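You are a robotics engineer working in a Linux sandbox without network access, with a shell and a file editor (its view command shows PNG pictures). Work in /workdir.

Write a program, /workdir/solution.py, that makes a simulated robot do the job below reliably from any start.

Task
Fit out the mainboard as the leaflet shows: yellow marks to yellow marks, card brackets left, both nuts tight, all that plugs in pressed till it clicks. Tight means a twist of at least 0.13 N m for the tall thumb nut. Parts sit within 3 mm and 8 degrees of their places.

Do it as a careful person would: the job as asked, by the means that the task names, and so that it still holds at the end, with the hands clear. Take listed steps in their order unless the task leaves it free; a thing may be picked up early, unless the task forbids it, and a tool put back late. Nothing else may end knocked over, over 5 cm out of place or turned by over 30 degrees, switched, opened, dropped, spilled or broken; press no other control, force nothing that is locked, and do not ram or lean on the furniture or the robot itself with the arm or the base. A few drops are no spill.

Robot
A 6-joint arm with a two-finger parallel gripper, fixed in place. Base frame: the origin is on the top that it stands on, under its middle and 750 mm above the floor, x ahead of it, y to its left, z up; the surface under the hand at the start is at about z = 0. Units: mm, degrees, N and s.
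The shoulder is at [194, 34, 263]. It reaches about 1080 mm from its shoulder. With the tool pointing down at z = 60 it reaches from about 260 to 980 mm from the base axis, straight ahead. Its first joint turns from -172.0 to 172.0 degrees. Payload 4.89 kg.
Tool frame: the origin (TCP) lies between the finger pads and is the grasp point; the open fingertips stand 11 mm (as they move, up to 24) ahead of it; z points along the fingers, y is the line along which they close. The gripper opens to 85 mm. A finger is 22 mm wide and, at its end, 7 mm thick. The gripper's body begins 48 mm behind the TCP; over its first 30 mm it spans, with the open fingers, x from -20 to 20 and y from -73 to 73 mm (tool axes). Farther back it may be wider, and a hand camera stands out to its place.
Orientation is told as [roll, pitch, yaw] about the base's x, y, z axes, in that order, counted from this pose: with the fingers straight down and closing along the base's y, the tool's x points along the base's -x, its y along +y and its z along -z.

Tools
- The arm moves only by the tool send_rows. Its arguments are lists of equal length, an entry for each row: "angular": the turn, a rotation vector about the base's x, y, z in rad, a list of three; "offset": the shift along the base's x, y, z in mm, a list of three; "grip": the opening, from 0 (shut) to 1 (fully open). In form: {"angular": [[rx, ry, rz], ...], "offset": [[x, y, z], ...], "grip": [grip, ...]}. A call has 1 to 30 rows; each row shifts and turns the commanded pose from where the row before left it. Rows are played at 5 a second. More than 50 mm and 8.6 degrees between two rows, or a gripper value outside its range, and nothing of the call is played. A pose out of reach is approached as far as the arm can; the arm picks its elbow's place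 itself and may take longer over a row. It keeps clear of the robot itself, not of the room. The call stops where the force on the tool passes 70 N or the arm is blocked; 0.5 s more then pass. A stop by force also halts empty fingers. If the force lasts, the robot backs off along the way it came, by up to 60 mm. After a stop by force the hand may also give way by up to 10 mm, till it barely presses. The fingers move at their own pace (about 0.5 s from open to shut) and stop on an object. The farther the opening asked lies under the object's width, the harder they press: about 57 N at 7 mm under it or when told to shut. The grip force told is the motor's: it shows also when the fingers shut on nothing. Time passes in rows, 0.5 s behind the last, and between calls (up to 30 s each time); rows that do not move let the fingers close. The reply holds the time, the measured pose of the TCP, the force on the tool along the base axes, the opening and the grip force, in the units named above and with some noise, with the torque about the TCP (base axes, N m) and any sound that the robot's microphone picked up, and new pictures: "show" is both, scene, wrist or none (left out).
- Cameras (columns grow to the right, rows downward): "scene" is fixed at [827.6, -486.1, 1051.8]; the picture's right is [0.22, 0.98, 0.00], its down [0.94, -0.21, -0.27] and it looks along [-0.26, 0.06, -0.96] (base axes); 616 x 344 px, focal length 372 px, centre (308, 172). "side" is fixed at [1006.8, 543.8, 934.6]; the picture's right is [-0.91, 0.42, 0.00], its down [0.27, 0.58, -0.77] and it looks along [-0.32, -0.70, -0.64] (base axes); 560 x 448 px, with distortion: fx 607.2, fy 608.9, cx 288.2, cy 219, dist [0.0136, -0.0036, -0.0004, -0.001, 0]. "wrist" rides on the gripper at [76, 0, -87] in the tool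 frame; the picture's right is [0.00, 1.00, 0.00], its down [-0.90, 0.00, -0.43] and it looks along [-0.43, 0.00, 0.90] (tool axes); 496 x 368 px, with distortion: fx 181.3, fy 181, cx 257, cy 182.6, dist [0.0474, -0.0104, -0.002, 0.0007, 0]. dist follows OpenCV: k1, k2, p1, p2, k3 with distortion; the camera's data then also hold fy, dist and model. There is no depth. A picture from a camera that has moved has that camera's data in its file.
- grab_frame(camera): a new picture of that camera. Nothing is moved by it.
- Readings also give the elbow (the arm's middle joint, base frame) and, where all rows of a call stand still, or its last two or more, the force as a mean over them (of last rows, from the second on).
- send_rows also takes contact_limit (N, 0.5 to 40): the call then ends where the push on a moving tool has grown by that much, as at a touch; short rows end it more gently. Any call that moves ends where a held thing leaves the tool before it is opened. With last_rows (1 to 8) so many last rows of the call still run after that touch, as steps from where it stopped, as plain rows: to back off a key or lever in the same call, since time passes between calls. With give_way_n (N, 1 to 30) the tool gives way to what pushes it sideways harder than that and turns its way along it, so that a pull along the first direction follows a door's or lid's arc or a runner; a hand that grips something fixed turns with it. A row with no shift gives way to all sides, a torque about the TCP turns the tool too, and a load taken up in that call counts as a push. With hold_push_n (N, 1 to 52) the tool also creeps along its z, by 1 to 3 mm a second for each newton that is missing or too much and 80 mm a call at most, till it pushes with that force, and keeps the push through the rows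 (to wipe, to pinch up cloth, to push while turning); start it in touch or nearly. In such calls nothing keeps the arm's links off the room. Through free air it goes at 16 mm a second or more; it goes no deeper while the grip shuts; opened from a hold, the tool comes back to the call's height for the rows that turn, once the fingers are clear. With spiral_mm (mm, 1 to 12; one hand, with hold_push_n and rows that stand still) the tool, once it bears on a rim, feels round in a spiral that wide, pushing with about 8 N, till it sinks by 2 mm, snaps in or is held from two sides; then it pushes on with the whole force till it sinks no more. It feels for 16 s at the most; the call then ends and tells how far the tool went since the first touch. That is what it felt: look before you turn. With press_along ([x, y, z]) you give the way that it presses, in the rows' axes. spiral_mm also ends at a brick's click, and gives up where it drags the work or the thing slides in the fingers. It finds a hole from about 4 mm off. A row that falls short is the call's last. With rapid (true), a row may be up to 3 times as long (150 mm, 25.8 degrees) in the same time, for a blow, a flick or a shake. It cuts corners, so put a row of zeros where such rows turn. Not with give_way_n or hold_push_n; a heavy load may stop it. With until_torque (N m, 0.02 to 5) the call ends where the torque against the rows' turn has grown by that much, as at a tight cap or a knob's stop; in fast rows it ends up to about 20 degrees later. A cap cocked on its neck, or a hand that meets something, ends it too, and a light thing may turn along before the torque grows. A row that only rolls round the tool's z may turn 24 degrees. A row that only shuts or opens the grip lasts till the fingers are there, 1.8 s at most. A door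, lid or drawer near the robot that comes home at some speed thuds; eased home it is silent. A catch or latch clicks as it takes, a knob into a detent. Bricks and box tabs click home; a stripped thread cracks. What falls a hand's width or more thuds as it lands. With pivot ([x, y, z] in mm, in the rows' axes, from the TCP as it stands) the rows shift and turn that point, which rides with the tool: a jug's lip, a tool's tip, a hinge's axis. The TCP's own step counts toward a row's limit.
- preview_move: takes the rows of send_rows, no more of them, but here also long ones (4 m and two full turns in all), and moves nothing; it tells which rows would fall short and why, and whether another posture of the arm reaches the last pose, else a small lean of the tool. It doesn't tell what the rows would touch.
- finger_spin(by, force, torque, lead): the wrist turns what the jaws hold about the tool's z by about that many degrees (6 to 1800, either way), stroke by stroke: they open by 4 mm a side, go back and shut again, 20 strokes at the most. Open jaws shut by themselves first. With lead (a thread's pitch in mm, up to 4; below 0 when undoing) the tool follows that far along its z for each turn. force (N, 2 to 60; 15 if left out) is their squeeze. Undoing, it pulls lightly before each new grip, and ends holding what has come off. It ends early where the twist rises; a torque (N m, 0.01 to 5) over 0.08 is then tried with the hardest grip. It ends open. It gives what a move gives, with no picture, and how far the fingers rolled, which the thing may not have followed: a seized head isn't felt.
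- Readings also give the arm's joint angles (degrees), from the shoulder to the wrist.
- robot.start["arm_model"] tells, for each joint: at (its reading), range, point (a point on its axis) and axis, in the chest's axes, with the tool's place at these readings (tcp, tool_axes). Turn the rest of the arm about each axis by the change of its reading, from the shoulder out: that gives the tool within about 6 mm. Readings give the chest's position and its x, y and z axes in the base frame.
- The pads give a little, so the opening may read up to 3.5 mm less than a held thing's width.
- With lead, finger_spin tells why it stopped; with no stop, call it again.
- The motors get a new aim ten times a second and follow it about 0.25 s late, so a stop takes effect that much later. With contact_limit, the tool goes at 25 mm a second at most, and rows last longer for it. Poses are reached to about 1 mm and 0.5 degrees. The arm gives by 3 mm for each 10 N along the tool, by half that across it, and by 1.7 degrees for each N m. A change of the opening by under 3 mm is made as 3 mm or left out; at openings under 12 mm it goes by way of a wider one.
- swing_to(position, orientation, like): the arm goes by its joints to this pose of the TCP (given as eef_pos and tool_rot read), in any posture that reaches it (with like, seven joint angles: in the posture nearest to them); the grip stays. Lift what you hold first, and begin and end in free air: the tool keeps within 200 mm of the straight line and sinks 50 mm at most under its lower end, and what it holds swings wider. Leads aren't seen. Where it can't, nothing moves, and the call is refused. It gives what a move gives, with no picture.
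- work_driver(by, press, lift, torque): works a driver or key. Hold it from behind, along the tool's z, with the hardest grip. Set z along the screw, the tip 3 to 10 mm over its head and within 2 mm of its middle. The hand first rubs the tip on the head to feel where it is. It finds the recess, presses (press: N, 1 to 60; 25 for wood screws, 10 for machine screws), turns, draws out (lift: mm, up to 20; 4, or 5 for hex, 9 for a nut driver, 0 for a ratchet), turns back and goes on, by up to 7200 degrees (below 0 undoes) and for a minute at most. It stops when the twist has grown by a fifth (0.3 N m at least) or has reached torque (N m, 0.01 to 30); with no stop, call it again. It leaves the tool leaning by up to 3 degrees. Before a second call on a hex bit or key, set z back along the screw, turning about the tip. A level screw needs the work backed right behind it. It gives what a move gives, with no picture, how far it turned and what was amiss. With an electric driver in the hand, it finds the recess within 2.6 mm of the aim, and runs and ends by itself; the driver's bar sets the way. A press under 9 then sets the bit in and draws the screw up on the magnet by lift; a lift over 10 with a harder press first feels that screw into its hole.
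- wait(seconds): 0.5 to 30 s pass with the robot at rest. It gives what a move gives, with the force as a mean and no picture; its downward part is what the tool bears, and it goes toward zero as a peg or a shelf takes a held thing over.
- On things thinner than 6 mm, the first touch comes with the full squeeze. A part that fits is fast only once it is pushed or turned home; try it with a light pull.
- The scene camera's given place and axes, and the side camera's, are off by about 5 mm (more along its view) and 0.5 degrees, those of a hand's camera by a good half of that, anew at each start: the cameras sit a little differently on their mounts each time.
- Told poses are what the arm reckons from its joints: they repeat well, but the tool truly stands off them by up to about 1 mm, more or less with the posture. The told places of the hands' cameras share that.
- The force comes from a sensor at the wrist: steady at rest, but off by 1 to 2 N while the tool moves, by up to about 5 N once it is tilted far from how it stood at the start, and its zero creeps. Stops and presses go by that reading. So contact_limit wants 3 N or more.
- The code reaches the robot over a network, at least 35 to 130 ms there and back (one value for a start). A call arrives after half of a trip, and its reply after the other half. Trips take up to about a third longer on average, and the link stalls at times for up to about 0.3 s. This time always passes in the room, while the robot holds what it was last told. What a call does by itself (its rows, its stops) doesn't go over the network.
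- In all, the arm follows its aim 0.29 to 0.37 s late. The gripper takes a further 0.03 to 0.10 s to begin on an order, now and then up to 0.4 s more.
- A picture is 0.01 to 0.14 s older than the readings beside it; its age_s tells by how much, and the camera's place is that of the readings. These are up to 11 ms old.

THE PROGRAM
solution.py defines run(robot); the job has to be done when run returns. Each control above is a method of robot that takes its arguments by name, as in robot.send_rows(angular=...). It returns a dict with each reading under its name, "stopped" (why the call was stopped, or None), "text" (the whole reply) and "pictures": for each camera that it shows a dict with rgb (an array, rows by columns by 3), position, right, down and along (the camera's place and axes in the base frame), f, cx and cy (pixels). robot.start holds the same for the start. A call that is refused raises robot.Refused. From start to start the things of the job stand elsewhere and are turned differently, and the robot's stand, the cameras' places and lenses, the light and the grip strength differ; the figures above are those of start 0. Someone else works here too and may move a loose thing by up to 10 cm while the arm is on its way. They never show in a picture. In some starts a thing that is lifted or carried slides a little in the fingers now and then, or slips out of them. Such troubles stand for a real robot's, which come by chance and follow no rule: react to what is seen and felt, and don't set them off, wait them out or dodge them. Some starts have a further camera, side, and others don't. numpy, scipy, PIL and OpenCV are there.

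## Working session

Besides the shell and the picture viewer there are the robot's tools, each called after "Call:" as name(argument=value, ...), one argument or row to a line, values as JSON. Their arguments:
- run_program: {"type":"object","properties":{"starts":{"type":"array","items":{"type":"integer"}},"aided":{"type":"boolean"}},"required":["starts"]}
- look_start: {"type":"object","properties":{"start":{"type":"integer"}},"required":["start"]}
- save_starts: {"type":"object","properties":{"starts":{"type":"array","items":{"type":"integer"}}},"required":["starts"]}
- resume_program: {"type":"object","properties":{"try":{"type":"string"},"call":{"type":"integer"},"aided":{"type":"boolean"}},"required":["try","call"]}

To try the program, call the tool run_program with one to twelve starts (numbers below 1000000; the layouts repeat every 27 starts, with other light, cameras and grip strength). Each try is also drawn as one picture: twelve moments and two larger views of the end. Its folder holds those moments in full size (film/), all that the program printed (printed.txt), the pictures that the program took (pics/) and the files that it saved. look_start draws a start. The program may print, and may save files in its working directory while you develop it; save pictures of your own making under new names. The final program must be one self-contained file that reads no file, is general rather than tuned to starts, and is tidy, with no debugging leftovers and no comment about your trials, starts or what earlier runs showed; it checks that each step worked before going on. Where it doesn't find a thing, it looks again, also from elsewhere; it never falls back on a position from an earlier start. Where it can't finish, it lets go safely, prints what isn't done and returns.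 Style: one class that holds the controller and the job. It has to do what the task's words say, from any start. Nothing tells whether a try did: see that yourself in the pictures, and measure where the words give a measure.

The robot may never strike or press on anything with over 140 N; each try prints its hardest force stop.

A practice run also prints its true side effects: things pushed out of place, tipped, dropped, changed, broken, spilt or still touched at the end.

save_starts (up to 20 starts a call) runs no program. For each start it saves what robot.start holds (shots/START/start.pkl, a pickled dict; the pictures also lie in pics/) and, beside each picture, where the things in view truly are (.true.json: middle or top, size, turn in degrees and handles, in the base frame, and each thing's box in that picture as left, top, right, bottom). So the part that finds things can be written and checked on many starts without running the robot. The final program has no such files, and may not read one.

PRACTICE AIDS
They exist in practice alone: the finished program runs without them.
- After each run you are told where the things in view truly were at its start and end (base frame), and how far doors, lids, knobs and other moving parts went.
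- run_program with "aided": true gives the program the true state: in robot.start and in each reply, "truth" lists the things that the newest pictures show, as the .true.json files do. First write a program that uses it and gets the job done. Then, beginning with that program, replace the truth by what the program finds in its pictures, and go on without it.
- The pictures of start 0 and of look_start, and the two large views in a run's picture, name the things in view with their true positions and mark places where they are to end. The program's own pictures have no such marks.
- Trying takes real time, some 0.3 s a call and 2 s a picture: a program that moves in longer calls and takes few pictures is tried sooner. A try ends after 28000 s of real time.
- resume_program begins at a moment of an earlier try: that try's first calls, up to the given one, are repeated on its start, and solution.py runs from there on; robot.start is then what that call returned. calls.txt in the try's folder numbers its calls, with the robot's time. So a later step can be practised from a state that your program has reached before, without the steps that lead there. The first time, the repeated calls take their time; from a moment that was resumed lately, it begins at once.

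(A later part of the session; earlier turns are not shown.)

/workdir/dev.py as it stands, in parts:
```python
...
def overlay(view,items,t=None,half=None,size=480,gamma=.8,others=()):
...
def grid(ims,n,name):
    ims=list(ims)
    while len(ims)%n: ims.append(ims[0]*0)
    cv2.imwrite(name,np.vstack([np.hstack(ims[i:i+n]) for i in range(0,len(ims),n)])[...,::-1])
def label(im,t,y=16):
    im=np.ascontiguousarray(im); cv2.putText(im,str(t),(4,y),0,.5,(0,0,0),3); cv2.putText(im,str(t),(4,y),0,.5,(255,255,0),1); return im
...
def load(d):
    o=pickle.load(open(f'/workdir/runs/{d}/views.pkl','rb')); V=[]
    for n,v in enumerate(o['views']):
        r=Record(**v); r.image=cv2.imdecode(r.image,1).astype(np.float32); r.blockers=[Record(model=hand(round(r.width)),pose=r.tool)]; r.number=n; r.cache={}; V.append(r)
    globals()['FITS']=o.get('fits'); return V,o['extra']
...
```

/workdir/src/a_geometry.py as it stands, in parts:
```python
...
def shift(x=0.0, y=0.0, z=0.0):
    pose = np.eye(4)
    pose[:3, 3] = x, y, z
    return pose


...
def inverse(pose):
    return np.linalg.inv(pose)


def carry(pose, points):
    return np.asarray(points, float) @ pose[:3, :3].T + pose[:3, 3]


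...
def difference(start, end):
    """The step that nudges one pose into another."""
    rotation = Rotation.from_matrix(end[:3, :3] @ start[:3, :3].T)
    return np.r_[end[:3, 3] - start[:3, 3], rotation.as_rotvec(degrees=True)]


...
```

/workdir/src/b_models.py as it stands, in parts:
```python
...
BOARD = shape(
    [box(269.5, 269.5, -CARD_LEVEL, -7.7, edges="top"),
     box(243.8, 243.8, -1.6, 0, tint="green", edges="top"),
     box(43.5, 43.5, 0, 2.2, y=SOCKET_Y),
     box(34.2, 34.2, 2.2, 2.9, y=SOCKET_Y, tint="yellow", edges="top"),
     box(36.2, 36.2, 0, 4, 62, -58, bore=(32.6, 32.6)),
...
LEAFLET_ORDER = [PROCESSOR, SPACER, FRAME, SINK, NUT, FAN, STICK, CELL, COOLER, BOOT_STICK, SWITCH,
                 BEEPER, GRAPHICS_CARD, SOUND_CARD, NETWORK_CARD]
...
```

```bash
cd /workdir; python lg.py '013*1[067]' 'stick|card' 0 22 | cut -c1-150 | grep -v "line_up\|< sits True cl True"
```

```text
##### 013_start10
236 ===== memory stick
236 > pick memory stick at [242.6 45. 25.4] lean 0 tilt 0 area 341.0
243 touch [0.1 0 5.0] [-0.1 0. -0.1] F [0.6,0.6,0.3] w 6.8
244 {push: 8.7,sp: 3} -> SANK [-0.1 0 4.9] [-0.4 -0.7 0.] F [2.7,0.2,1.0] w 6.8
251 touch [0.2 0 5.3] [0.3 0 -0.2] F [0.7,-0.3,0.4] w 6.8
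252 {push: 9.3,sp: 4} -> SANK [0 0 4.6] [-0.2 -0.9 0.1] F [2.2,-0.6,0.5] w 6.8
253 {push: 30.3} [0.4 0 -1.8] [-0.1 -0.3 0.1] F [1.2,6.2,23.2] w 6.8 HEARD: 'snap'
257 ===== memory stick
257 > pick memory stick at [280.7 45. 25.4] lean 0 tilt 0 area 341.0
265 touch [0 0 4.6] [-0.2 0.1 -0.3] F [0.7,0,-0.1] w 6.8
266 {push: 8.6,sp: 3} -> SANK [0 0 4.1] [0.3 -0.5 0.] F [1.4,1.1,0] w 6.8
267 {push: 29.6} [0.1 -0.2 -1.4] [0.3 0 0.1] F [-0.7,4.4,28.4] w 6.8 HEARD: 'snap'
271 ===== memory stick
271 > pick memory stick at [318.9 45. 25.5] lean 1 tilt 1 area 341.0
278 touch [-0.2 0 3.7] [0.1 -0.2 0.1] F [0.7,0.2,-0.6] w 6.8
279 {push: 30.2} [0 -0.2 -1.5] [0.2 0.1 0.1] F [-4.9,7.6,31.2] w 6.8 HEARD: 'snap'
283 ===== memory stick
283 > pick memory stick at [357.1 45.1 25.4] lean 1 tilt 1 area 341.0
293 touch [0 0.1 3.8] [-0.3 0.1 -0.4] F [0.8,-0.1,-1.3] w 6.8
294 {push: 30.1} [0 -0.3 -1.4] [-0.2 0.1 -0.4] F [-5.9,7.3,31.1] w 6.8 HEARD: 'snap'
405 ===== boot stick
405 > pick boot stick at [315.4 -90.3 29.] lean 3 tilt 3 area 360
412 touch [-0.2 -0.5 3.9] [0.2 -0.1 -0.2] F [0.7,0.8,1.0] w 8.8
413 {push: 29.7} [-0.1 -0.6 3.8] [0.4 0.1 -0.2] F [-6.4,7.3,30.2] w 8.8
416 > press_home seat z 23.7 top+tip 91.60
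418 {cl: 4} [604.1,-293.2,87.2] F [1.1,1.3,0] w 0
420 > inspect boot stick at [105.9 -58.2 39.9] lean 0 K
423 < inspect False
423 < sits False cl False
423 SETBACK it is not home
424 > find_again boot stick
428 > inspect boot stick at [134.5 -56.1 20.4] lean 113
431 < inspect True lean 125 TE [-0.8 0.8 -0.4] tilt 125 yaw -88.0 (est 94)
431 SETBACK there is no way to take it
432 SETBACK there is no way to take it
433 SETBACK there is no way to take it
433 SETBACK the boot stick could not be fitted: there is no way to take it
582 ===== graphics card
582 > pick graphics card at [-301.6 99.3 46.6] lean 1 tilt 1 area 506.0
592 touch [0.2 -0.2 1.3] [0.4 0.2 -0.1] F [1.5,0.9,-0.1] w 14.7
593 {push: 29.4} [0.3 -0.5 0.6] [-0.1 0.3 -0.3] F [-5.8,9.3,29.0] w 14.7
596 > press_home seat z 23.7 top+tip 123.50
598 touch [587.8,-439.6,112.0] F [1.2,1.4,1.0] w 0
599 {push: 25.6} [588.0,-439.8,111.8] F [-4.2,7.4,24.5] w 0
601 {push: 50.6} [587.9,-439.5,110.5] F [-11.0,14.1,51.4] w 0 HEARD: 'snap'
604 ===== sound card
604 > pick sound card at [-314.2 43.4 46.3] lean 3 tilt 3 area 506.0
613 touch [0 -0.6 1.1] [-0.1 0.1 0.1] F [1.2,0.7,1.2] w 8.8
614 {push: 30} [0.4 -1.4 0.6] [0.1 0.2 -0.1] F [-6.9,5.0,30.4] w 8.8
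617 > press_home seat z 23.7 top+tip 123.50
619 touch [627.5,-464.8,112.0] F [1.3,0.9,1.0] w 0
620 {push: 25.5} [627.7,-465.0,111.7] F [-4.4,7.1,25.5] w 0
622 {push: 50.5} [628.0,-465.4,110.5] F [-8.1,11.6,50.2] w 0 HEARD: 'snap'
625 ===== network card
625 > pick network card at [-333.9 -11.6 46.2] lean 2 tilt 2 area 506.0
633 touch [0.7 -0.9 5.8] [0. 0.4 0.1] F [1.0,1.5,1.5] w 8.8
634 {push: 9.5,sp: 3} -> SANK [0.6 -1.3 0.6] [-0.3 0.3 -0.] F [0.5,1.2,2.2] w 8.8
635 {push: 30.5} [0.8 -1.3 0.3] [-0.2 0.5 -0.1] F [-5.7,7.9,30.2] w 8.8
638 > press_home seat z 23.7 top+tip 123.50
640 {cl: 4} [655.4,-472.4,111.9] F [0.9,1.2,3.8] w 0
642 < sits True cl False TE [0.4 -1.6 0.3] tilt 0 yaw 90 (est 90)
642 SETBACK it is not home
643 > pick network card at [-76.3 -113.1 55.6] lean 0 tilt 0 area 506.0
652 touch [0.1 -1.3 0] [-0.3 0.1 0.] F [1.5,0.9,2.4] w 8.8
653 {push: 30.3} [0.9 -1.6 -0.2] [0. 0.3 -0.1] F [-5.5,8.4,29.6] w 8.8
656 > press_home seat z 23.7 top+tip 123.50
658 {cl: 4} [655.7,-471.5,111.8] F [0.8,1.4,3.6] w 0
660 < sits True cl False TE [0.4 -1.6 0.3] tilt 0 yaw 90 (est 90)
660 SETBACK it is not home
661 > pick network card at [-76.3 -113.1 55.6] lean 0 tilt 0 area 506.0
670 touch [0.6 -0.8 0.1] [-0.1 0.1 -0.] F [1.2,0.6,1.1] w 8.8
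671 {push: 30.7} [0.8 -1.4 -0.2] [0. 0.4 -0.2] F [-6.0,5.2,29.2] w 8.8
##### 013_start16
179 ===== memory stick
179 > pick memory stick at [242.6 44.6 25.4] lean 0 tilt 0 area 341.0
186 touch [0 0.5 4.4] [0.1 -0.1 -0.1] F [0,0.3,-0.3] w 6.6
187 {push: 8.6,sp: 3} [-0.1 0.4 1.7] [-2.7 -0.8 1.] F [-8.0,3.3,12.0] w 7.0
189 {push: 29.6} [0 0.1 -1.7] [-2.7 0 1.] F [-9.8,7.3,29.9] w 7.0 HEARD: 'snap'
193 > inspect memory stick at [-58. 47.6 35.6] lean 0 K
196 < inspect True lean 2 TE [-0.6 0.8 0.6] tilt 3 yaw 90 (est 90)
196 ===== memory stick
196 > pick memory stick at [280.9 44.7 25.5] lean 1 tilt 1 area 341.0
204 touch [0. 0.5 5.3] [0.2 -0.1 0.] F [-0.2,0.8,-0.3] w 6.6
205 {push: 8.1,sp: 3} -> SANK [0.2 0.3 4.3] [0.1 -0.7 0.1] F [0.3,0.9,0.2] w 6.6
206 {push: 29.1} [0.6 0.3 -1.7] [0 -0.3 0.1] F [-2.6,4.3,26.6] w 6.6 HEARD: 'snap'
210 ===== memory stick
210 > pick memory stick at [318.9 44.7 25.4] lean 1 tilt 1 area 341.0
217 touch [-0.2 0.4 3.6] [0.1 -0.2 0.1] F [0.4,0.2,-1.0] w 6.6
218 {push: 29.5} [0 0.3 -1.8] [0.2 -0.1 0.1] F [-5.7,7.9,29.2] w 6.6 HEARD: 'snap'
222 ===== memory stick
222 > pick memory stick at [357.1 44.8 25.4] lean 1 tilt 1 area 341.0
230 touch [0.1 0.4 4.6] [0.1 0.1 -0.2] F [0.3,-0.1,-0.6] w 6.6
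231 {push: 8.8,sp: 3} -> SANK [0.3 0.5 3.5] [-0.9 -0.2 0.4] F [0.3,-0.3,0.2] w 6.6
232 {push: 29.8} [0.3 0.2 -1.7] [-0.7 0. 0.4] F [-5.7,5.9,30.2] w 6.6 HEARD: 'snap'
336 ===== boot stick
336 > pick boot stick at [315.1 -89.9 29.2] lean 1 tilt 1 area 360
345 touch [0.8 -0.7 3.2] [-0.1 -0.1 -0.1] F [0.8,0.4,0.7] w 9.0
346 {push: 30.4} [0.9 -0.7 3.2] [0.2 0.1 -0.1] F [-6.9,6.1,30.6] w 9.0
349 > press_home seat z 23.7 top+tip 91.60
351 {cl: 4} [654.4,-294.0,86.9] F [0.1,0.1,0.4] w 0
353 > inspect boot stick at [105.3 -59.2 39.9] lean 0 K
356 < inspect False
356 < sits False cl False
356 SETBACK it is not home
357 > find_again boot stick
361 > inspect boot stick at [186.8 -60.1 11.5] lean 90
364 < inspect True lean 90 TE [-0.6 0 0.8] tilt 90 yaw -176.0 (est -176)
364 > pick boot stick at [186.2 -64.6 8.2] lean 90 tilt 43 area 171.0
368 > set_down at [315. -90. 8.] lean 0 w 9.4
374 {cl: 4} [0.4 -0.5 -4.3] [-0.3 -0.1 0.] F [0.2,0.4,-1.2] w 9.0
376 > inspect boot stick at [314.6 -90.4 25.7] lean 0 K
379 < inspect True lean 1 TE [-0.5 0.5 1.2] tilt 0 yaw 90 (est 89)
379 > pick boot stick at [314.7 -90.5 28.8] lean 1 tilt 1 area 360
552 ===== graphics card
552 > pick graphics card at [-300.7 100.2 46.2] lean 1 tilt 1 area 506.0
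561 touch [1.0 -0.7 5.1] [0.2 -0.4 -0.2] F [1.2,0.4,-1.5] w 14.8
562 {push: 7.3,sp: 3} [1.2 0.3 0.6] [-0.1 0.1 -0.1] F [-3.0,-3.1,2.0] w 15.2
564 {push: 28.3} [1.4 0.2 0.3] [0 0. -0.2] F [-7.4,0.3,26.4] w 15.2
567 > press_home seat z 23.7 top+tip 123.50
569 touch [638.6,-441.0,112.0] F [0.5,0,0.5] w 0
570 {push: 24.7} [638.7,-441.7,111.7] F [-3.6,4.3,24.6] w 0
572 {push: 49.7} [638.7,-441.5,110.7] F [-9.8,11.4,50] w 0 HEARD: 'snap'
575 ===== sound card
575 > pick sound card at [-313. 44.1 46.3] lean 3 tilt 3 area 506.0
585 touch [1.3 -0.7 0.9] [0.2 0 -0.2] F [-0.4,0.5,0.6] w 9.0
586 {push: 29.2} [1.4 -0.7 0.6] [0.3 0.1 -0.1] F [-7.5,7.1,27.9] w 9.0
589 > press_home seat z 23.7 top+tip 123.50
591 touch [677.0,-466.3,111.8] F [0.1,-0.2,0.6] w 0
592 {push: 25.2} [677.5,-466.7,111.3] F [-5.4,4.8,25.2] w 0
594 {push: 50.2} [677.4,-466.5,110.5] F [-12.9,12.3,50.9] w 0 HEARD: 'snap'
597 ===== network card
597 > pick network card at [-332.9 -10.8 46.2] lean 3 tilt 6 area 489.0
604 touch [1.8 -1.6 0.6] [-0.2 -0.1 -0.2] F [-0.6,-0.2,0.5] w 9.0
605 {push: 29.3} [1.9 -1.8 0.2] [-0.3 0.1 -0.1] F [-8.2,6.5,28.5] w 9.0
608 > press_home seat z 23.7 top+tip 123.50
610 touch [704.7,-473.0,111.9] F [0.3,-0.2,1.1] w 0
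611 {push: 24.8} [705.5,-473.8,111.5] F [-4.6,4.5,25.1] w 0
613 {push: 49.8} [706.0,-474.8,110.6] F [-9.0,6.6,49.9] w 0 HEARD: 'snap'
##### 013_start17
192 ===== memory stick
192 > pick memory stick at [242.5 44.9 25.4] lean 0 tilt 0 area 341.0
202 touch [-0.3 0.1 7.4] [-0.1 0.1 -0.1] F [0,-0.6,-0.6] w 6.8
203 {push: 8.2,sp: 3} -> SANK [-4.9 0.2 3.1] [-0.1 0.7 -0.] F [1.4,-0.7,0.3] w 6.8
204 {push: 29.2} [-4.3 0 1.4] [-0.1 0.9 -0.] F [1.4,5.1,27.3] w 6.8
207 > press_home seat z 24.0 top+tip 83.40
209 touch [448.2,-509.5,86.5] F [-0.1,-1.2,0.5] w 0
210 {push: 24.7} [450,-510.8,82.8] F [2.1,0.9,25.1] w 0 HEARD: 'snap'
213 ===== memory stick
213 > pick memory stick at [280.9 44.9 25.5] lean 1 tilt 1 area 341.0
221 touch [-0.1 0.2 4.3] [0 0 -0.2] F [-1.2,-0.9,-0.8] w 6.8
222 {push: 29.4} [-0.2 0.2 -1.4] [0.1 0 -0.1] F [-6.4,6.5,30.3] w 6.8 HEARD: 'snap'
226 ===== memory stick
226 > pick memory stick at [318.8 44.9 25.3] lean 1 tilt 1 area 341.0
234 touch [0 0.4 3.8] [0 0.2 -0.2] F [0.2,-1.3,-0.5] w 6.8
235 {push: 29.5} [-0.1 0.2 -1.6] [0.1 0.2 -0.1] F [-4.7,8.3,29.1] w 6.8 HEARD: 'snap'
239 ===== memory stick
239 > pick memory stick at [357. 44.9 25.3] lean 1 tilt 1 area 341.0
246 touch [0 0.2 4.7] [-0.3 -0.1 -0.2] F [0.2,-0.7,-0.5] w 6.8
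247 {push: 8.1,sp: 3} -> SANK [0 0.1 4.2] [0.1 -0.7 0.2] F [1.8,-0.3,0.1] w 6.8
248 {push: 29.1} [0 0.1 -1.8] [0.1 -0.2 0.2] F [0.3,2.7,23.9] w 6.8 HEARD: 'snap'
329 ===== boot stick
329 > pick boot stick at [315.4 -90. 29.] lean 2 tilt 2 area 360
336 touch [0.3 -0.4 7.9] [-0.1 0.1 0.2] F [0.2,-1.3,-0.1] w 8.8
337 {push: 7.8,sp: 3} -> SANK [-0.1 1.0 2.9] [0.1 -1.2 0.3] F [1.3,-1.5,-0.4] w 8.8
338 {push: 28.8} [0 1. -2.1] [0.3 -1. 0.3] F [-4.9,4.6,27.1] w 8.8 HEARD: 'snap'
515 ===== graphics card
515 > pick graphics card at [-301.3 99.7 46.6] lean 1 tilt 1 area 506.0
525 touch [0 -0.7 1.4] [-0.3 -0.1 -0.] F [0.5,-1.6,-0.7] w 14.8
526 {push: 28.0} [0 -1.3 0.9] [-0.6 0.1 -0.2] F [-2.7,4.4,25.5] w 14.8
529 > press_home seat z 24.0 top+tip 123.80
531 touch [538.6,-490.9,112.4] F [0.3,-1.7,-0.2] w 0
532 {push: 23.8} [538.8,-491.1,112.1] F [-3.3,7.2,25.9] w 0
534 {push: 48.8} [538.6,-490.8,110.7] F [-8.4,14.2,49.8] w 0 HEARD: 'snap'
537 ===== sound card
537 > pick sound card at [-314. 43.8 46.5] lean 3 tilt 3 area 506.0
547 touch [0.2 -1.5 12.6] [0 -0.1 0.1] F [-0.2,-1.6,-0.3] w 8.8
554 touch [0.4 -0.5 12.7] [0.2 0 -0.1] F [-0.1,-4.1,0.3] w 8.8
561 touch [0.2 -0.7 12.5] [0.1 0.2 -0.1] F [0.1,-3.0,-0.2] w 8.8
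562 SETBACK it would not go in
564 touch [-0.3 1.2 13.2] [0.7 0.2 -0.1] F [0.7,-2.4,-0.7] w 8.8
567 > find_again sound card
586 > inspect sound card at [-38.7 -146.9 23.] lean 104
589 < inspect True lean 105 TE [-1.8 -0.6 -7.3] tilt 105 yaw 94.0 (est -86)
589 > inspect beeper at [-19.5 93.2 26.3] lean 110
592 < inspect False
592 > inspect beeper at [-312.4 13.7 24.5] lean 64
595 < inspect False
595 > pick sound card at [-38.7 -146.8 22.9] lean 105 tilt 36 area 30.5
599 > set_down at [384. -197.9 53.8] lean 90 w 64.0
603 {cl: 3.5} -> TOUCH [662.0,-78.0,72.3] F [0.3,-2.1,-0.9] w 64.0
605 > inspect sound card at [379.6 -160.1 62.5] lean 90 K
608 < inspect False
651 ===== network card
651 > pick network card at [-333.9 -11.4 46.3] lean 3 tilt 3 area 506.0
659 touch [0.2 -0.8 1.2] [0.1 0.1 -0.1] F [0.4,-1.9,0.2] w 8.8
660 {push: 28.1} [0.6 -1.1 0.9] [0. 0.1 -0.1] F [-3.4,3.6,27.8] w 8.8
663 > press_home seat z 24.0 top+tip 123.80
665 touch [604.7,-523.6,112.2] F [0.3,-1.5,0] w 0
666 {push: 24.0} [605.7,-524.7,111.7] F [-2.4,2.0,23.2] w 0
668 {push: 49.0} [605.5,-524.5,110.7] F [-8.3,8.9,48.0] w 0 HEARD: 'snap'
```

```bash
cd /workdir; python lg.py '013*' 'cell' 1 24 | cut -c1-150
```

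```text
##### 013_start1
632 ===== coin cell
632 > pick coin cell at [-208.3 -108.9 19.2] lean 1 tilt 10 area 4.5
633 #260 coin cell v [204] s0.68 n85 m0.67 e0.29 c0.73 [0.9,0.1,0,0,0,0] lean 0.5
635 SETBACK the grip has the wrong width
637 > find_again coin cell
641 #261 coin cell v [206,207] s0.45 n178 m0.47 e0.18 c0.59 [-2.5,3.1,0,12.2,0.9,0] lean 12.3
641 #262 coin cell v [206] s0.38 n43 m0.23 e05 c08 [0.7,-8.5,-0.1,0,178.2,6.7] lean 175.4
641 #263 coin cell v [205,206] s0.53 n69 m0.18 e03 c03 [-0.1,-6.7,-1.3,-3.3,-1.6,0] lean 3.7
641 #264 coin cell v [206] s0.46 n100 m0.17 e03 c02 [8.4,-0.3,-0.5,-4.7,3.5,0] lean 5.9
641 #265 coin cell v [205,208,206] s0.46 n153 m0.35 e09 c0.30 [0.3,-9.6,7.3,-2.7,1.0,0] lean 3.0
641 #266 coin cell v [205,208,206] s0.33 n237 m0.12 e03 c03 [-3.4,3.3,0.4,0,-176.7,3.6] lean 176.0
641 #267 coin cell v [205,208,206] s0.33 n212 m0.14 e03 c00 [-3.4,1.8,0,0,-170.6,-9.7] lean 168.8
641 #268 coin cell v [208,207,206] s0.49 n151 m0.19 e0.12 c04 [5.8,1.9,7.6,0,179.5,-5.1] lean 176.7
641 #269 coin cell v [205,208,207] s0.31 n208 m0.13 e02 c02 [-3.4,3.9,-0.1,-2.5,3.9,0] lean 4.7
641 #270 coin cell v [205,208,207] s0.34 n209 m0.25 e07 c0.20 [8.5,-0.1,0.4,-1.3,8.8,0] lean 9.0
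641 #271 coin cell v [205,206] s0.27 n83 m0.14 e01 c01 [-3.6,4.9,0,0.1,-176.8,-0.8] lean 176.8
641 #272 coin cell v [205,206] s0.31 n125 m0.12 e04 c03 [-3.1,5.7,0.6,0,-177.0,-0.5] lean 177.1
641 #273 coin cell v [205] s0.35 n52 m0.21 e03 c0.10 [7.2,0.3,-0.1,-1.0,-3.2,0] lean 3.4
641 #274 coin cell v [208] s0.66 n27 m0.15 e0.11 c00 [0.1,-6.5,7.9,-0.9,0.9,0] lean 1.3
641 > inspect coin cell at [-134.3 25.5 1.5] lean 12
644 #275 coin cell v [209,210,211] s0.39 n360 m0.44 e0.17 c0.63 [1.0,-3.4,3.2,-1.3,0.4,0.1] lean 11.0
644 #276 coin cell v [209,210,211] s0.42 n371 m0.47 e0.20 c0.63 [1.0,-3.3,6.2,-4.3,-2.0,0] lean 4.8
644 < inspect True lean 5
644 > pick coin cell at [-137.6 24.5 5.7] lean 5 tilt 9 area 4.5
##### 013_start10
298 ===== coin cell
298 > pick coin cell at [-208.1 -115.1 19.9] lean 0 tilt 0 area 14.0
299 #152 coin cell v [104] s0.62 n93 m0.67 e0.36 c0.74 [-0.1,0,0,0,0,0] lean 0.2
301 SETBACK the grip has the wrong width
303 > find_again coin cell
307 #153 coin cell v [105,106] s0.37 n121 m0.15 e05 c00 [-0.2,2.1,-1.1,0,177.3,-4.3] lean 176.2
307 #154 coin cell v [105,106] s0.29 n142 m0.15 e04 c00 [4.4,2.7,0.2,4.5,-7.4,0] lean 8.7
307 #155 coin cell v [105,106] s0.36 n211 m0.24 e04 c0.18 [-7.3,-0.5,7.9,-0.1,-173.0,0] lean 173.0
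307 #156 coin cell v [105,106] s0.28 n85 m0.15 e01 c01 [8.5,0.4,-0.8,0,175.4,1.8] lean 175.3
307 #157 coin cell v [106,107] s0.67 n18 m0.42 e0.23 c0.22 [2.0,4.4,-0.8,4.5,0,0] lean 4.5
307 #158 coin cell v [105,106,107] s0.30 n148 m0.15 e08 c00 [-6.8,4.3,-0.7,0.7,7.3,0.1] lean 7.4
307 #159 coin cell v [106,107] s0.28 n205 m0.26 e06 c0.34 [-0.3,7.9,35.7,0,178.9,6.5] lean 175.7
307 #160 coin cell v [105,106] s0.37 n218 m0.26 e03 c0.24 [7.0,-0.3,6.9,0,-179.6,7.6] lean 175.2
307 #161 coin cell v [106] s0.37 n132 m0.21 e02 c07 [0.1,-8.6,52.3,0,174.8,-1.4] lean 174.8
307 #162 coin cell v [105,106] s0.36 n190 m0.26 e03 c0.28 [8.4,0,7.0,0,170.7,11.7] lean 168.1
307 #163 coin cell v [105,106,107] s0.35 n242 m0.26 e03 c0.29 [7.8,0.1,7.5,-0.6,5.7,0] lean 5.8
307 #164 coin cell v [105,106,107] s0.34 n276 m0.26 e04 c0.30 [-2.6,5.7,7.2,5.8,11.9,-0.1] lean 13.3
307 #165 coin cell v [105,106,107] s0.31 n157 m0.31 e07 c0.47 [0.3,-7.9,-7.5,5.6,5.1,0] lean 7.6
307 #166 coin cell v [105,106,107] s0.35 n206 m0.33 e09 c0.43 [0.4,-8.5,7.8,-0.2,-176.0,5.8] lean 174.6
322 #167 chipset cooler v [110,113,116] s0.78 n1071 m0.66 e0.18 c0.71 [0.2,-0.1,0.1,0.1,-0.1,0.1] lean 0.1
322 #168 boot stick v [113,110,116] s0.65 n351 m0.69 e0.40 c0.67 [0,-0.3,0,0.8,-0.1,0] lean 2.8
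322 #169 power switch v [111,112] s0.73 n213 m0.67 e0.26 c0.71 [0.1,-0.3,0.1,-0.2,0.6,0.2] lean 91.2
322 #170 beeper v [113,116,110] s0.44 n210 m0.43 e0.13 c0.57 [-1.2,4.5,-0.4,0,0,-0.1] lean 57.5
322 #171 graphics card v [123,122,118] s0.75 n1146 m0.69 e0.40 c0.45 [0.7,-0.2,0.1,0,0.1,0] lean 1.4
##### 013_start16
236 ===== coin cell
236 > pick coin cell at [-208.2 -115.5 19.8] lean 0 tilt 0 area 14.0
237 #125 coin cell v [92] s0.64 n91 m0.69 e0.38 c0.72 [-0.5,0,0,0,0,0] lean 0.3
241 #126 coin cell v [93] s0.53 n98 m0.53 e0.30 c0.47 [0,-0.1,0,0,0,0] lean 0.3
241 #127 coin cell v [93] s0.59 n105 m0.60 e0.37 c0.49 [-1.1,-1.6,-6.7,7.2,-6.2,0] lean 5.2
242 < line_up [0.1 0 5.3] [-0.1 0.4 0.1]
243 {cl: 4} [0.3 0 -4.2] [-0.1 0.4 0.1] F [0.6,0.2,-0.2] w 19.1
245 > press_home seat z 24.7 top+tip 51.80
247 touch [700.6,-369.1,54.4] F [0.2,0,0.4] w 0
248 {push: 24.6} [700.4,-369.2,53.7] F [-7.2,4.6,23.7] w 0
250 {push: 49.6} [700.4,-369.3,53.5] F [-13.7,8.7,50.9] w 0
253 #130 coin cell v [94] s0.90 n82 m0.84 e0.46 c0.62 [0.8,1.3,0,-0.1,0.1,0] lean 0.3
253 > inspect coin cell at [32.1 -104.9 20.2] lean 0 K
256 #131 coin cell v [95,96,97] s0.77 n296 m0.73 e0.42 c0.54 [0.5,1.2,1.9,-0.1,0.5,0] lean 0.6
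256 < inspect True lean 1
256 < sits False cl False
256 SETBACK it is not home
257 > pick coin cell at [33.3 -105.5 22.1] lean 1 tilt 1 area 14.0
258 #132 coin cell v [98] s0.89 n72 m0.83 e0.46 c0.63 [0.4,-0.3,0,0,0,0] lean 0.6
262 #133 coin cell v [99] s0.51 n97 m0.50 e0.26 c0.47 [-0.3,-0.1,-0.1,0,0.2,0] lean 0.1
262 #134 coin cell v [99] s0.63 n103 m0.60 e0.33 c0.46 [1.2,0,-6.9,-1.6,10,0] lean 5.0
266 < line_up [-0.1 0.3 5.3] [0. -0.1 -0.1]
267 {cl: 4} [0 0.2 -4.5] [0. -0.1 -0.1] F [0.1,0.1,-0.5] w 19.1
269 > press_home seat z 24.7 top+tip 51.80
##### 013_start17
252 ===== coin cell
252 > pick coin cell at [-208.1 -115.1 19.8] lean 0 tilt 0 area 14.0
253 #127 coin cell v [105] s0.64 n97 m0.56 e0.30 c0.36 [0,0,0,0,0,0] lean 0.4
255 SETBACK the grip has the wrong width
257 > find_again coin cell
261 #128 coin cell v [107,109] s0.32 n129 m0.15 e04 c00 [-4.4,-6.3,-0.7,0,177.7,10] lean 173.2
261 #129 coin cell v [106,107,109] s00 n0 m00 e00 c00 [-8.0,0,-8.0,0,180,0] lean 180
261 #130 coin cell v [107,109,108] s0.36 n149 m0.35 e07 c0.52 [0,-10.9,-7.6,0,179.0,11.8] lean 172.4
261 #131 coin cell v [106,107,109] s0.26 n113 m0.29 e05 c0.52 [10.2,1.2,-8.2,0.1,5.1,0] lean 5.2
261 #132 coin cell v [107,109] s0.33 n139 m0.15 e08 c00 [2.1,7.6,0.2,0,-178.1,-7.5] lean 174.8
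261 #133 coin cell v [108,107] s0.26 n174 m04 e04 c09 [0.4,-8.2,8.3,0.3,-2.7,0] lean 2.7
261 #134 coin cell v [108,107] s0.21 n236 m0.18 e02 c0.25 [0.6,-7.1,8.4,0.7,-0.4,0] lean 0.9
261 #135 coin cell v [108,107] s0.29 n174 m0.24 e08 c0.20 [-1.5,-3.4,8.0,-2.3,2.1,0] lean 3.2
261 #136 coin cell v [108,107] s0.33 n153 m0.25 e0.10 c0.17 [0.8,-7.2,8.2,0,178.5,-3.7] lean 177.2
261 #137 coin cell v [107] s00 n0 m00 e00 c00 [0,-8.0,0,0,0,0] lean 0
261 #138 coin cell v [107,108,109] s0.34 n166 m0.33 e07 c0.49 [0.7,-8.1,-8.7,1.2,3.5,0] lean 3.8
261 #139 coin cell v [108,107] s0.39 n55 m0.24 e05 c0.10 [3.9,7.0,-0.3,-0.8,-1.6,0] lean 1.9
261 #140 coin cell v [107,108] s0.61 n28 m06 e0.11 c07 [3.6,-6.4,-1.1,-0.1,178.4,10] lean 173.4
261 #141 coin cell v [107,108,109] s0.37 n143 m0.37 e0.12 c0.51 [2.1,4.7,36.4,0,-179.1,-4.3] lean 177.1
261 > inspect coin cell at [-67.7 -14.1 54.7] lean 177
264 #142 coin cell v [110,111,112] s0.36 n277 m0.30 e07 c0.32 [-1.1,2.8,-2.8,-5.6,0,0] lean 177.0
264 #143 coin cell v [110,111,112] s0.36 n299 m0.31 e09 c0.36 [-3.4,2.7,-2.0,-0.2,-174.2,-4.8] lean 173.5
264 < inspect False
279 #144 chipset cooler v [115,116] s0.82 n812 m0.64 e0.17 c0.60 [0.1,-0.2,0.1,-0.2,-0.2,0] lean 0.7
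```

```bash
cd /workdir; python lg.py '013*' 'switch' 0 24 | cut -c1-150 | grep -v line_up
```

```text
##### 013_start1
788 ===== power switch
788 > pick power switch at [478.7 -23.3 5.4] lean 179 tilt 44 area 131.5
792 > set_down at [354.6 -130.6 11.9] lean 90 w 14.0
795 {cl: 3.5} -> TOUCH [678.6,-47.1,31.0] F [-0.8,-1.9,0.7] w 14.0
797 > inspect power switch at [359.7 -139.8 11.4] lean 90 K
800 < inspect True lean 90 TE [0.3 0 0.1] tilt 90 yaw 1.0 (est 167)
800 > pick power switch at [360.4 -140. 8.1] lean 90 tilt 45 area 141.75
804 > set_down at [360. -140. 0.1] lean 0 w 14.0
807 {cl: 3.5} -> TOUCH [676.8,-47.9,32.7] F [-1.5,-2.0,1.1] w 14.0
809 > inspect power switch at [360. -139.7 12.2] lean 0 K
812 < inspect True lean 1 TE [-0.3 -0.5 0.4] tilt 0 yaw 30 (est 30)
812 > pick power switch at [360.9 -140.5 10.9] lean 1 tilt 10 area 132.0
821 touch [0.9 -1.3 5.2] [0 -0.2 0.] F [-0.5,0.4,-0.3] w 16.0
822 {push: 9.7,sp: 3} -> SANK [0.9 -1.0 3.7] [-0.6 -1.2 0.1] F [0.3,-0.1,1.2] w 16.0
823 touch [1.0 -1.0 3.7] [-0.6 -1.2 0.1] F [-0.4,-0.1,1.3] w 16.0
824 {push: 9.7,sp: 3} -> SANK [0.8 -1.1 3.0] [-0.6 -1.9 0.2] F [-0.6,0.4,0.8] w 16.0
825 {push: 30.7} [0.8 -1.3 -0.5] [-0.6 -1.5 0.2] F [-5.7,8.1,31.2] w 16.0 HEARD: 'snap'
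829 < sits True cl True TE [0.6 -1.5 0.2] tilt 0 yaw -92.0 (est -92)
##### 013_start10
434 ===== power switch
434 > pick power switch at [404.7 92.9 6.5] lean 92 tilt 47 area 103.25
438 > set_down at [380. -160. 0.4] lean 0 w 16.1
442 {cl: 3.5} [706.3,7.3,34.3] F [0.7,0.1,-2.7] w 16.1
444 > inspect power switch at [380.3 -160.3 10.2] lean 0 K
447 < inspect True lean 0 TE [-0.4 -0.2 -0.3] tilt 0 yaw 0 (est -0)
447 > pick power switch at [387.3 -160.2 11.3] lean 0 tilt 0 area 176.0
454 touch [0 -0.4 1.9] [-0.2 -0.3 -0.1] F [0.5,1.2,1.0] w 14.1
455 {push: 29.6} [0.2 -0.5 1.9] [-0.2 -0.2 -0.2] F [-7.7,8.2,31.3] w 14.1
458 > press_home seat z 23.2 top+tip 68.70
460 touch [650.7,-295.7,72.0] F [1.5,0.9,0.8] w 0
461 {push: 25.4} [651.1,-295.8,71.6] F [-4.9,5.6,25.4] w 0
463 {push: 50.4} [651.0,-296.0,71.5] F [-9.3,9.2,50.3] w 0
466 > inspect power switch at [103.1 -104.4 28.1] lean 0 K
469 < inspect True lean 3 TE [-0.1 -4.8 0.8] tilt 26 yaw 89.0 (est 91)
469 < sits False cl False TE [-0.1 -4.8 0.8] tilt 26 yaw 89.0 (est 91)
469 SETBACK it is not home
470 > pick power switch at [109.9 -104.7 30.2] lean 3 tilt 3 area 176.0
480 touch [0.2 -2.7 9.5] [-0.3 0.1 0.3] F [0.1,-0.9,1.8] w 14.1
487 touch [0.2 -2.4 7.2] [-0.1 -0.2 0.] F [-0.4,-1.9,1.3] w 14.1
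488 {push: 9.7,sp: 4} -> SANK [0.2 -2.4 0.8] [3.9 0.3 -0.8] F [2.0,0.5,0.4] w 14.1 HEARD: 'snap'
##### 013_start16
419 ===== power switch
419 > pick power switch at [246.9 -221.9 7.1] lean 91 tilt 1 area 169.0
423 > set_down at [370.6 -165.4 7.4] lean 91 w 16.0
426 {cl: 3.5} [754.7,-17.8,32.2] F [0.5,0.4,-0.2] w 16.0
428 > inspect power switch at [379.6 -160.2 5.1] lean 91 K
431 < inspect True lean 90 TE [-1. 0.7 -0.] tilt 90 yaw -151.0 (est -151)
431 > pick power switch at [377.6 -161. 7.1] lean 90 tilt 45 area 114.75
435 > set_down at [380. -160. 0.1] lean 0 w 16.0
439 {cl: 3.5} [756.0,-1.9,32.1] F [-1.0,0.2,1.8] w 16.0
441 > inspect power switch at [379.7 -160. 10.9] lean 0 K
444 < inspect True lean 0 TE [-0.3 0.3 0.] tilt 0 yaw 0 (est 1)
444 > pick power switch at [378.9 -160.4 11.] lean 0 tilt 0 area 176.0
454 touch [0.8 -0.6 0.6] [-0.1 -0.1 0.1] F [0.4,0.1,0.2] w 14.0
455 {push: 29.4} [1.0 -0.7 0.6] [-0.2 0. 0.1] F [-8.1,5.8,29.2] w 14.0
458 > press_home seat z 23.2 top+tip 68.70
460 touch [701.0,-296.9,72.6] F [0.4,-0.2,0.4] w 0
461 {push: 24.6} [701.5,-297.0,72.3] F [-4.6,2.7,23.7] w 0
463 {push: 49.6} [702.0,-297.0,72.2] F [-10.7,7.5,49.8] w 0
466 > inspect power switch at [102.7 -105.9 28.1] lean 0 K
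469 < inspect True lean 1 TE [-0.9 -4.1 0.2] tilt 29 yaw 90 (est 90)
469 < sits False cl False TE [-0.9 -4.1 0.2] tilt 29 yaw 90 (est 90)
469 SETBACK it is not home
470 > pick power switch at [109.4 -105.9 30.7] lean 1 tilt 1 area 176.0
##### 013_start17
342 ===== power switch
342 > pick power switch at [457.3 -155.8 6.2] lean 94 tilt 46 area 108.5
346 > set_down at [380. -160. 0.7] lean 0 w 16.0
349 {cl: 3.5} [656.2,-52.0,31.6] F [-0.4,-1.0,1.8] w 16.0
351 > inspect power switch at [379.5 -159.8 10.5] lean 0 K
354 < inspect True lean 0 TE [-0.5 0.2 -0.3] tilt 0 yaw 1.0 (est 1)
354 > pick power switch at [378.6 -160. 11.] lean 0 tilt 0 area 154.0
364 touch [0.4 0 5.3] [0.1 0.2 -0.] F [0.5,-0.8,-1.2] w 16.0
365 {push: 7.5,sp: 3} -> SANK [0.6 0.4 4.2] [-0.5 -0.5 -0.] F [0.5,-1.2,0] w 16.0
366 touch [0.5 0.4 4.2] [-0.5 -0.4 -0.] F [0.7,-1.4,0] w 16.0
367 {push: 7.5,sp: 3} -> SANK [0.5 0.2 3.7] [-0.9 -1.8 0.1] F [0.1,-1.9,0] w 16.0
372 touch [0.2 0.4 2.6] [-0.1 0. 0.] F [-0.2,-1.3,-0.4] w 16.0
373 {push: 28.2} [0.2 0.4 2.6] [0 0.3 0.] F [-7.2,5.1,29.7] w 16.0
376 > press_home seat z 23.5 top+tip 69.00
378 {cl: 4} [599.6,-347.5,65.1] F [0,-1.2,-1.0] w 0
380 < sits True cl False TE [23.8 -3.1 -7.4] tilt 130 yaw 91.0 (est 90)
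380 SETBACK it is not home
381 > pick power switch at [103.8 -104. 28.] lean 0 tilt 0 area 154.0
382 > inspect power switch at [103.8 -104. 28.] lean 0
385 < inspect False
385 SETBACK it is not where it was
386 > find_again power switch
```

```bash
cd /workdir; export OMP_NUM_THREADS=1; cat > t15.py <<'E'
from dev import *
import dev
for d in ['013_start1','013_start10','013_start16','013_start17']:
    V,x=load(d); F=dev.FITS; print(d)
    for k,(a,b) in enumerate(zip(F,F[1:])):
        if a['who']=='search' and b['who']=='search' and a['views']==b['views'] and len(a['views'])==1 and a['kind']==b['kind'] and V[a['views'][0]].width<80:
            v=V[a['views'][0]]; K=[q for q in LEAFLET_ORDER if q.name==a['kind']][0]; c=shift(*K.model.middle); Ti=inverse(v.tool)
            da=difference(Ti@a['start']@c,Ti@a['pose']@c); db=difference(Ti@a['start']@c,Ti@b['pose']@c)
            took=b['merit']>a['merit']+.06
            if took or b['score']>a['score']+.04 or a['score']<.55: print(f"{k} v{a['views'][0]} {a['kind'][:8]} {a['score']:.2f} {da[[0,2]].round(1)} | {b['score']:.2f} {db[[0,2,4]].round(1)}",'TOOK' if took else '')
E
python t15.py | sed 's/  */ /g' | paste - - | cut -c1-170
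```

```text
013_start1	49 v45 processo 0.66 [0.3 0.2] | 0.70 [-0.8 1.9 -0.6] 
59 v53 spacer 0.70 [0.4 0.1] | 0.58 [-3.5 -7.3 -4. ] TOOK	62 v54 spacer 0.40 [-0.2 -0.1] | 0.68 [ 6.1 3.8 -17.7] TOOK
68 v56 spacer 0.39 [0.2 0. ] | 0.68 [-4.7 2.4 -2.1] TOOK	72 v61 spacer 0.62 [0.8 0.2] | 0.49 [ -9. 3.5 -16. ] TOOK
94 v74 spacer 0.66 [-0.2 -0.1] | 0.47 [-5.9 -5.5 -4.4] TOOK	97 v75 spacer 0.31 [0.2 0.1] | 0.37 [ -7.9 -4.8 -17. ] TOOK
100 v76 spacer 0.46 [-0.2 -0.1] | 0.48 [-4.6 2.9 -6.6] 	103 v77 spacer 0.41 [ 0. -0.] | 0.40 [ 0.7 3.9 -5. ] 
142 v126 thumb nu 0.64 [-0.9 -0.2] | 0.81 [-1.8 3.7 6. ] TOOK	146 v131 thumb nu 0.70 [-0.2 0. ] | 0.55 [-7.3 -5. -0.8] TOOK
149 v132 thumb nu 0.52 [-0.2 -0.1] | 0.58 [-4.7 6.6 0.1] 	160 v141 thumb nu 0.38 [-0.5 -0.1] | 0.79 [-3.2 5.3 6.3] TOOK
164 v146 thumb nu 0.72 [0.2 0. ] | 0.54 [-10.5 4.9 -14.5] TOOK	174 v151 memory s 0.63 [0.1 0. ] | 0.69 [ -5.1 3.6 -15.7] 
186 v156 memory s 0.71 [0.1 0.1] | 0.76 [1.3 8. 4.4] 	189 v157 memory s 0.70 [-0. 0.] | 0.74 [1.2 7.3 4.7] 
217 v182 memory s 0.71 [0.2 0. ] | 0.77 [1.8 4.9 4.5] 	220 v183 memory s 0.71 [0.2 0. ] | 0.76 [1.7 5.5 4.4] 
419 v293 boot sti 0.62 [0.2 0.1] | 0.71 [-3.9 4.7 5.1] 	442 v317 beeper 0.57 [-0. 0.] | 0.73 [-4.6 5.8 1.2] TOOK
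459 v333 sound ca 0.73 [-0.2 -0. ] | 0.79 [-1.6 1.4 0.3] 	474 v339 network 0.68 [-0.1 0. ] | 0.72 [0.2 2.6 0.6] 
489 v353 network 0.56 [-1.1 -0.2] | 0.75 [-2.7 1.3 -0.3] TOOK	013_start10
52 v42 processo 0.53 [0.2 0.1] | 0.66 [-1.7 3.7 -5.3] TOOK	83 v60 heat sin 0.42 [0.3 0.2] | 0.68 [-0.8 5.4 -0. ] TOOK
89 v63 thumb nu 0.64 [-0.1 0.1] | 0.68 [-1.7 2.4 0.8] 	95 v66 thumb nu 0.68 [1.2 0.3] | 0.73 [0.9 1.3 0.9] 
283 v193 boot sti 0.54 [0. 0.1] | 0.67 [-3.5 5.3 6.4] TOOK	305 v206 power sw 0.55 [1.1 0.3] | 0.71 [-2.4 6.6 -0.6] TOOK
310 v211 power sw 0.54 [0.1 0.1] | 0.65 [-2.6 4.8 4.3] TOOK	318 v217 power sw 0.31 [0.2 0.1] | 0.54 [ 5.5 -4.9 17.3] TOOK
321 v218 power sw 0.49 [ 0.1 -0. ] | 0.57 [-0.4 3. 6.4] TOOK	328 v224 beeper 0.41 [-0.4 -0.1] | 0.72 [ 2.7 -6.9 9.6] TOOK
338 v244 beeper 0.56 [0.3 0.1] | 0.68 [-2.3 4.2 -0.6] TOOK	013_start16
48 v46 spacer 0.76 [0.5 0.1] | 0.35 [ -8.4 -4.7 -16.9] TOOK	51 v47 spacer 0.39 [-0.2 -0. ] | 0.70 [ 7.9 5.5 14.5] TOOK
75 v59 thumb nu 0.61 [-1.1 -0.2] | 0.85 [-1.7 3.5 6.3] TOOK	85 v67 thumb nu 0.44 [0.5 0.2] | 0.67 [ 2. 0.7 -1.2] TOOK
126 v93 coin cel 0.53 [-0.1 -0. ] | 0.59 [-5. 6.5 -5.5] TOOK	133 v99 coin cel 0.51 [0.4 0.1] | 0.63 [-4.3 6.6 -4.8] TOOK
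140 v105 coin cel 0.53 [-0.1 -0. ] | 0.61 [-5. 6.7 -4.5] TOOK	147 v111 coin cel 0.50 [0.3 0.1] | 0.66 [-5.2 7.5 -9.3] TOOK
159 v117 boot sti 0.44 [-0. 0.1] | 0.61 [-4.3 6.1 6.4] TOOK	182 v130 boot sti 0.36 [-0.1 -0. ] | 0.63 [-6. 5.6 -1.4] TOOK
186 v135 boot sti 0.46 [-0. 0.1] | 0.66 [-4.2 5.6 4.7] TOOK	209 v148 boot sti 0.56 [0. 0.] | 0.74 [ 1. 1.5 -2.5] TOOK
213 v153 power sw 0.46 [0.7 0.2] | 0.65 [-1.5 3.7 -3.5] TOOK	217 v158 power sw 0.64 [0.3 0.1] | 0.71 [-3.2 5.5 -2.6] 
221 v163 power sw 0.50 [0.3 0.1] | 0.60 [-3.3 6.1 3.4] TOOK	229 v169 power sw 0.39 [0.3 0.1] | 0.44 [-2.3 6.1 15.2] 
237 v175 beeper 0.50 [-0.5 -0.1] | 0.51 [-1.1 -0.1 2.4] 	241 v180 beeper 0.41 [-0.1 -0. ] | 0.74 [-5.9 5.1 -3.8] TOOK
245 v185 beeper 0.52 [-0.1 0. ] | 0.64 [-4. 4.9 4.1] TOOK	253 v191 beeper 0.32 [0. 0.] | 0.63 [ 1.4 0.5 -2.9] TOOK
013_start17	55 v58 spacer 0.34 [0.2 0.1] | 0.72 [-1.5 4.3 -2.2] TOOK
77 v72 thumb nu 0.71 [-0.7 -0.1] | 0.84 [-1.4 4.4 6.9] TOOK	87 v80 thumb nu 0.77 [-0.7 -0.1] | 0.84 [ 0.1 4.6 10.6] TOOK
104 v94 memory s 0.59 [0.1 0. ] | 0.73 [ -4.1 -2. -16.2] TOOK	122 v103 memory s 0.75 [0.2 0. ] | 0.80 [1.7 5.8 5.6] 
228 v166 boot sti 0.54 [0.4 0.1] | 0.56 [ 1.8 -2.2 -4.5] 	238 v174 power sw 0.50 [0.2 0.1] | 0.59 [-3. 5.1 1.5] 
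241 v175 power sw 0.53 [-0. 0.] | 0.62 [-2.3 3.5 1.7] TOOK	269 v193 beeper 0.45 [-0.6 -0.2] | 0.65 [ 1.9 -5.2 6.1] TOOK
273 v198 beeper 0.50 [0.3 0.1] | 0.44 [-4.4 -4.6 10. ] 	276 v199 beeper 0.51 [0. 0.1] | 0.55 [-1.3 2.9 14.7] 
279 v200 beeper 0.55 [0.1 0.1] | 0.44 [-4.2 -5.2 1. ] 	282 v201 beeper 0.49 [0.2 0.1] | 0.62 [-4. 5.6 3.4] TOOK
406 v275 sound ca 0.75 [ 0.2 -0. ] | 0.71 [ -3. -4.6 -14.1] TOOK	459 v307 sound ca 0.50 [1. 0.1] | 0.48 [-1.1 6.7 3.9] 
466 v319 sound ca 0.48 [-0.1 0.1] | 0.55 [-4.3 -5.1 -5. ] 	473 v331 sound ca 0.51 [0.8 0.1] | 0.58 [ 2.6 2.7 -4.8] 
```

```bash
cd /workdir; export OMP_NUM_THREADS=1; cat > sf.py <<'E'
"sf.py out cols run:fit[,fit..] ... : overlay of fits (magenta = fitted, red = start with suffix s, none with suffix n)"
from dev import *
import dev
ims=[]
for a in sys.argv[3:]:
    d,ks=a.split(':'); d=glob.glob(f'runs/{d}')[0][5:]; V,x=load(d); F=dev.FITS
    for k in ks.split(','):
        vi=0
        if '.' in k: k,vi=k.split('.'); vi=int(vi)
        mode=k[-1] if k[-1] in 'sn' else ''; f=F[int(k.rstrip('sn'))]; m=([q.model for q in LEAFLET_ORDER if q.name==f['kind']]+[BOARD])[0]; v=V[f['views'][vi]]
        P=f['start'] if mode=='s' else f['pose']
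        ims.append(label(overlay(v,[] if mode=='n' else [(m,P)],carry(f['start'] if mode else P,m.middle),m.radius*1.3+5,size=int(1280/int(sys.argv[2]))),f"{d[4:]} {k} {f['score']:.2f}"))
grid(ims,int(sys.argv[2]),f'v/{sys.argv[1]}.png')
E
python sf.py a 4 013_start16:126n,126,127,125 013_start16:159n,159,160,158 013_start16:221n,221,222,220
```

```text
(no output)
```

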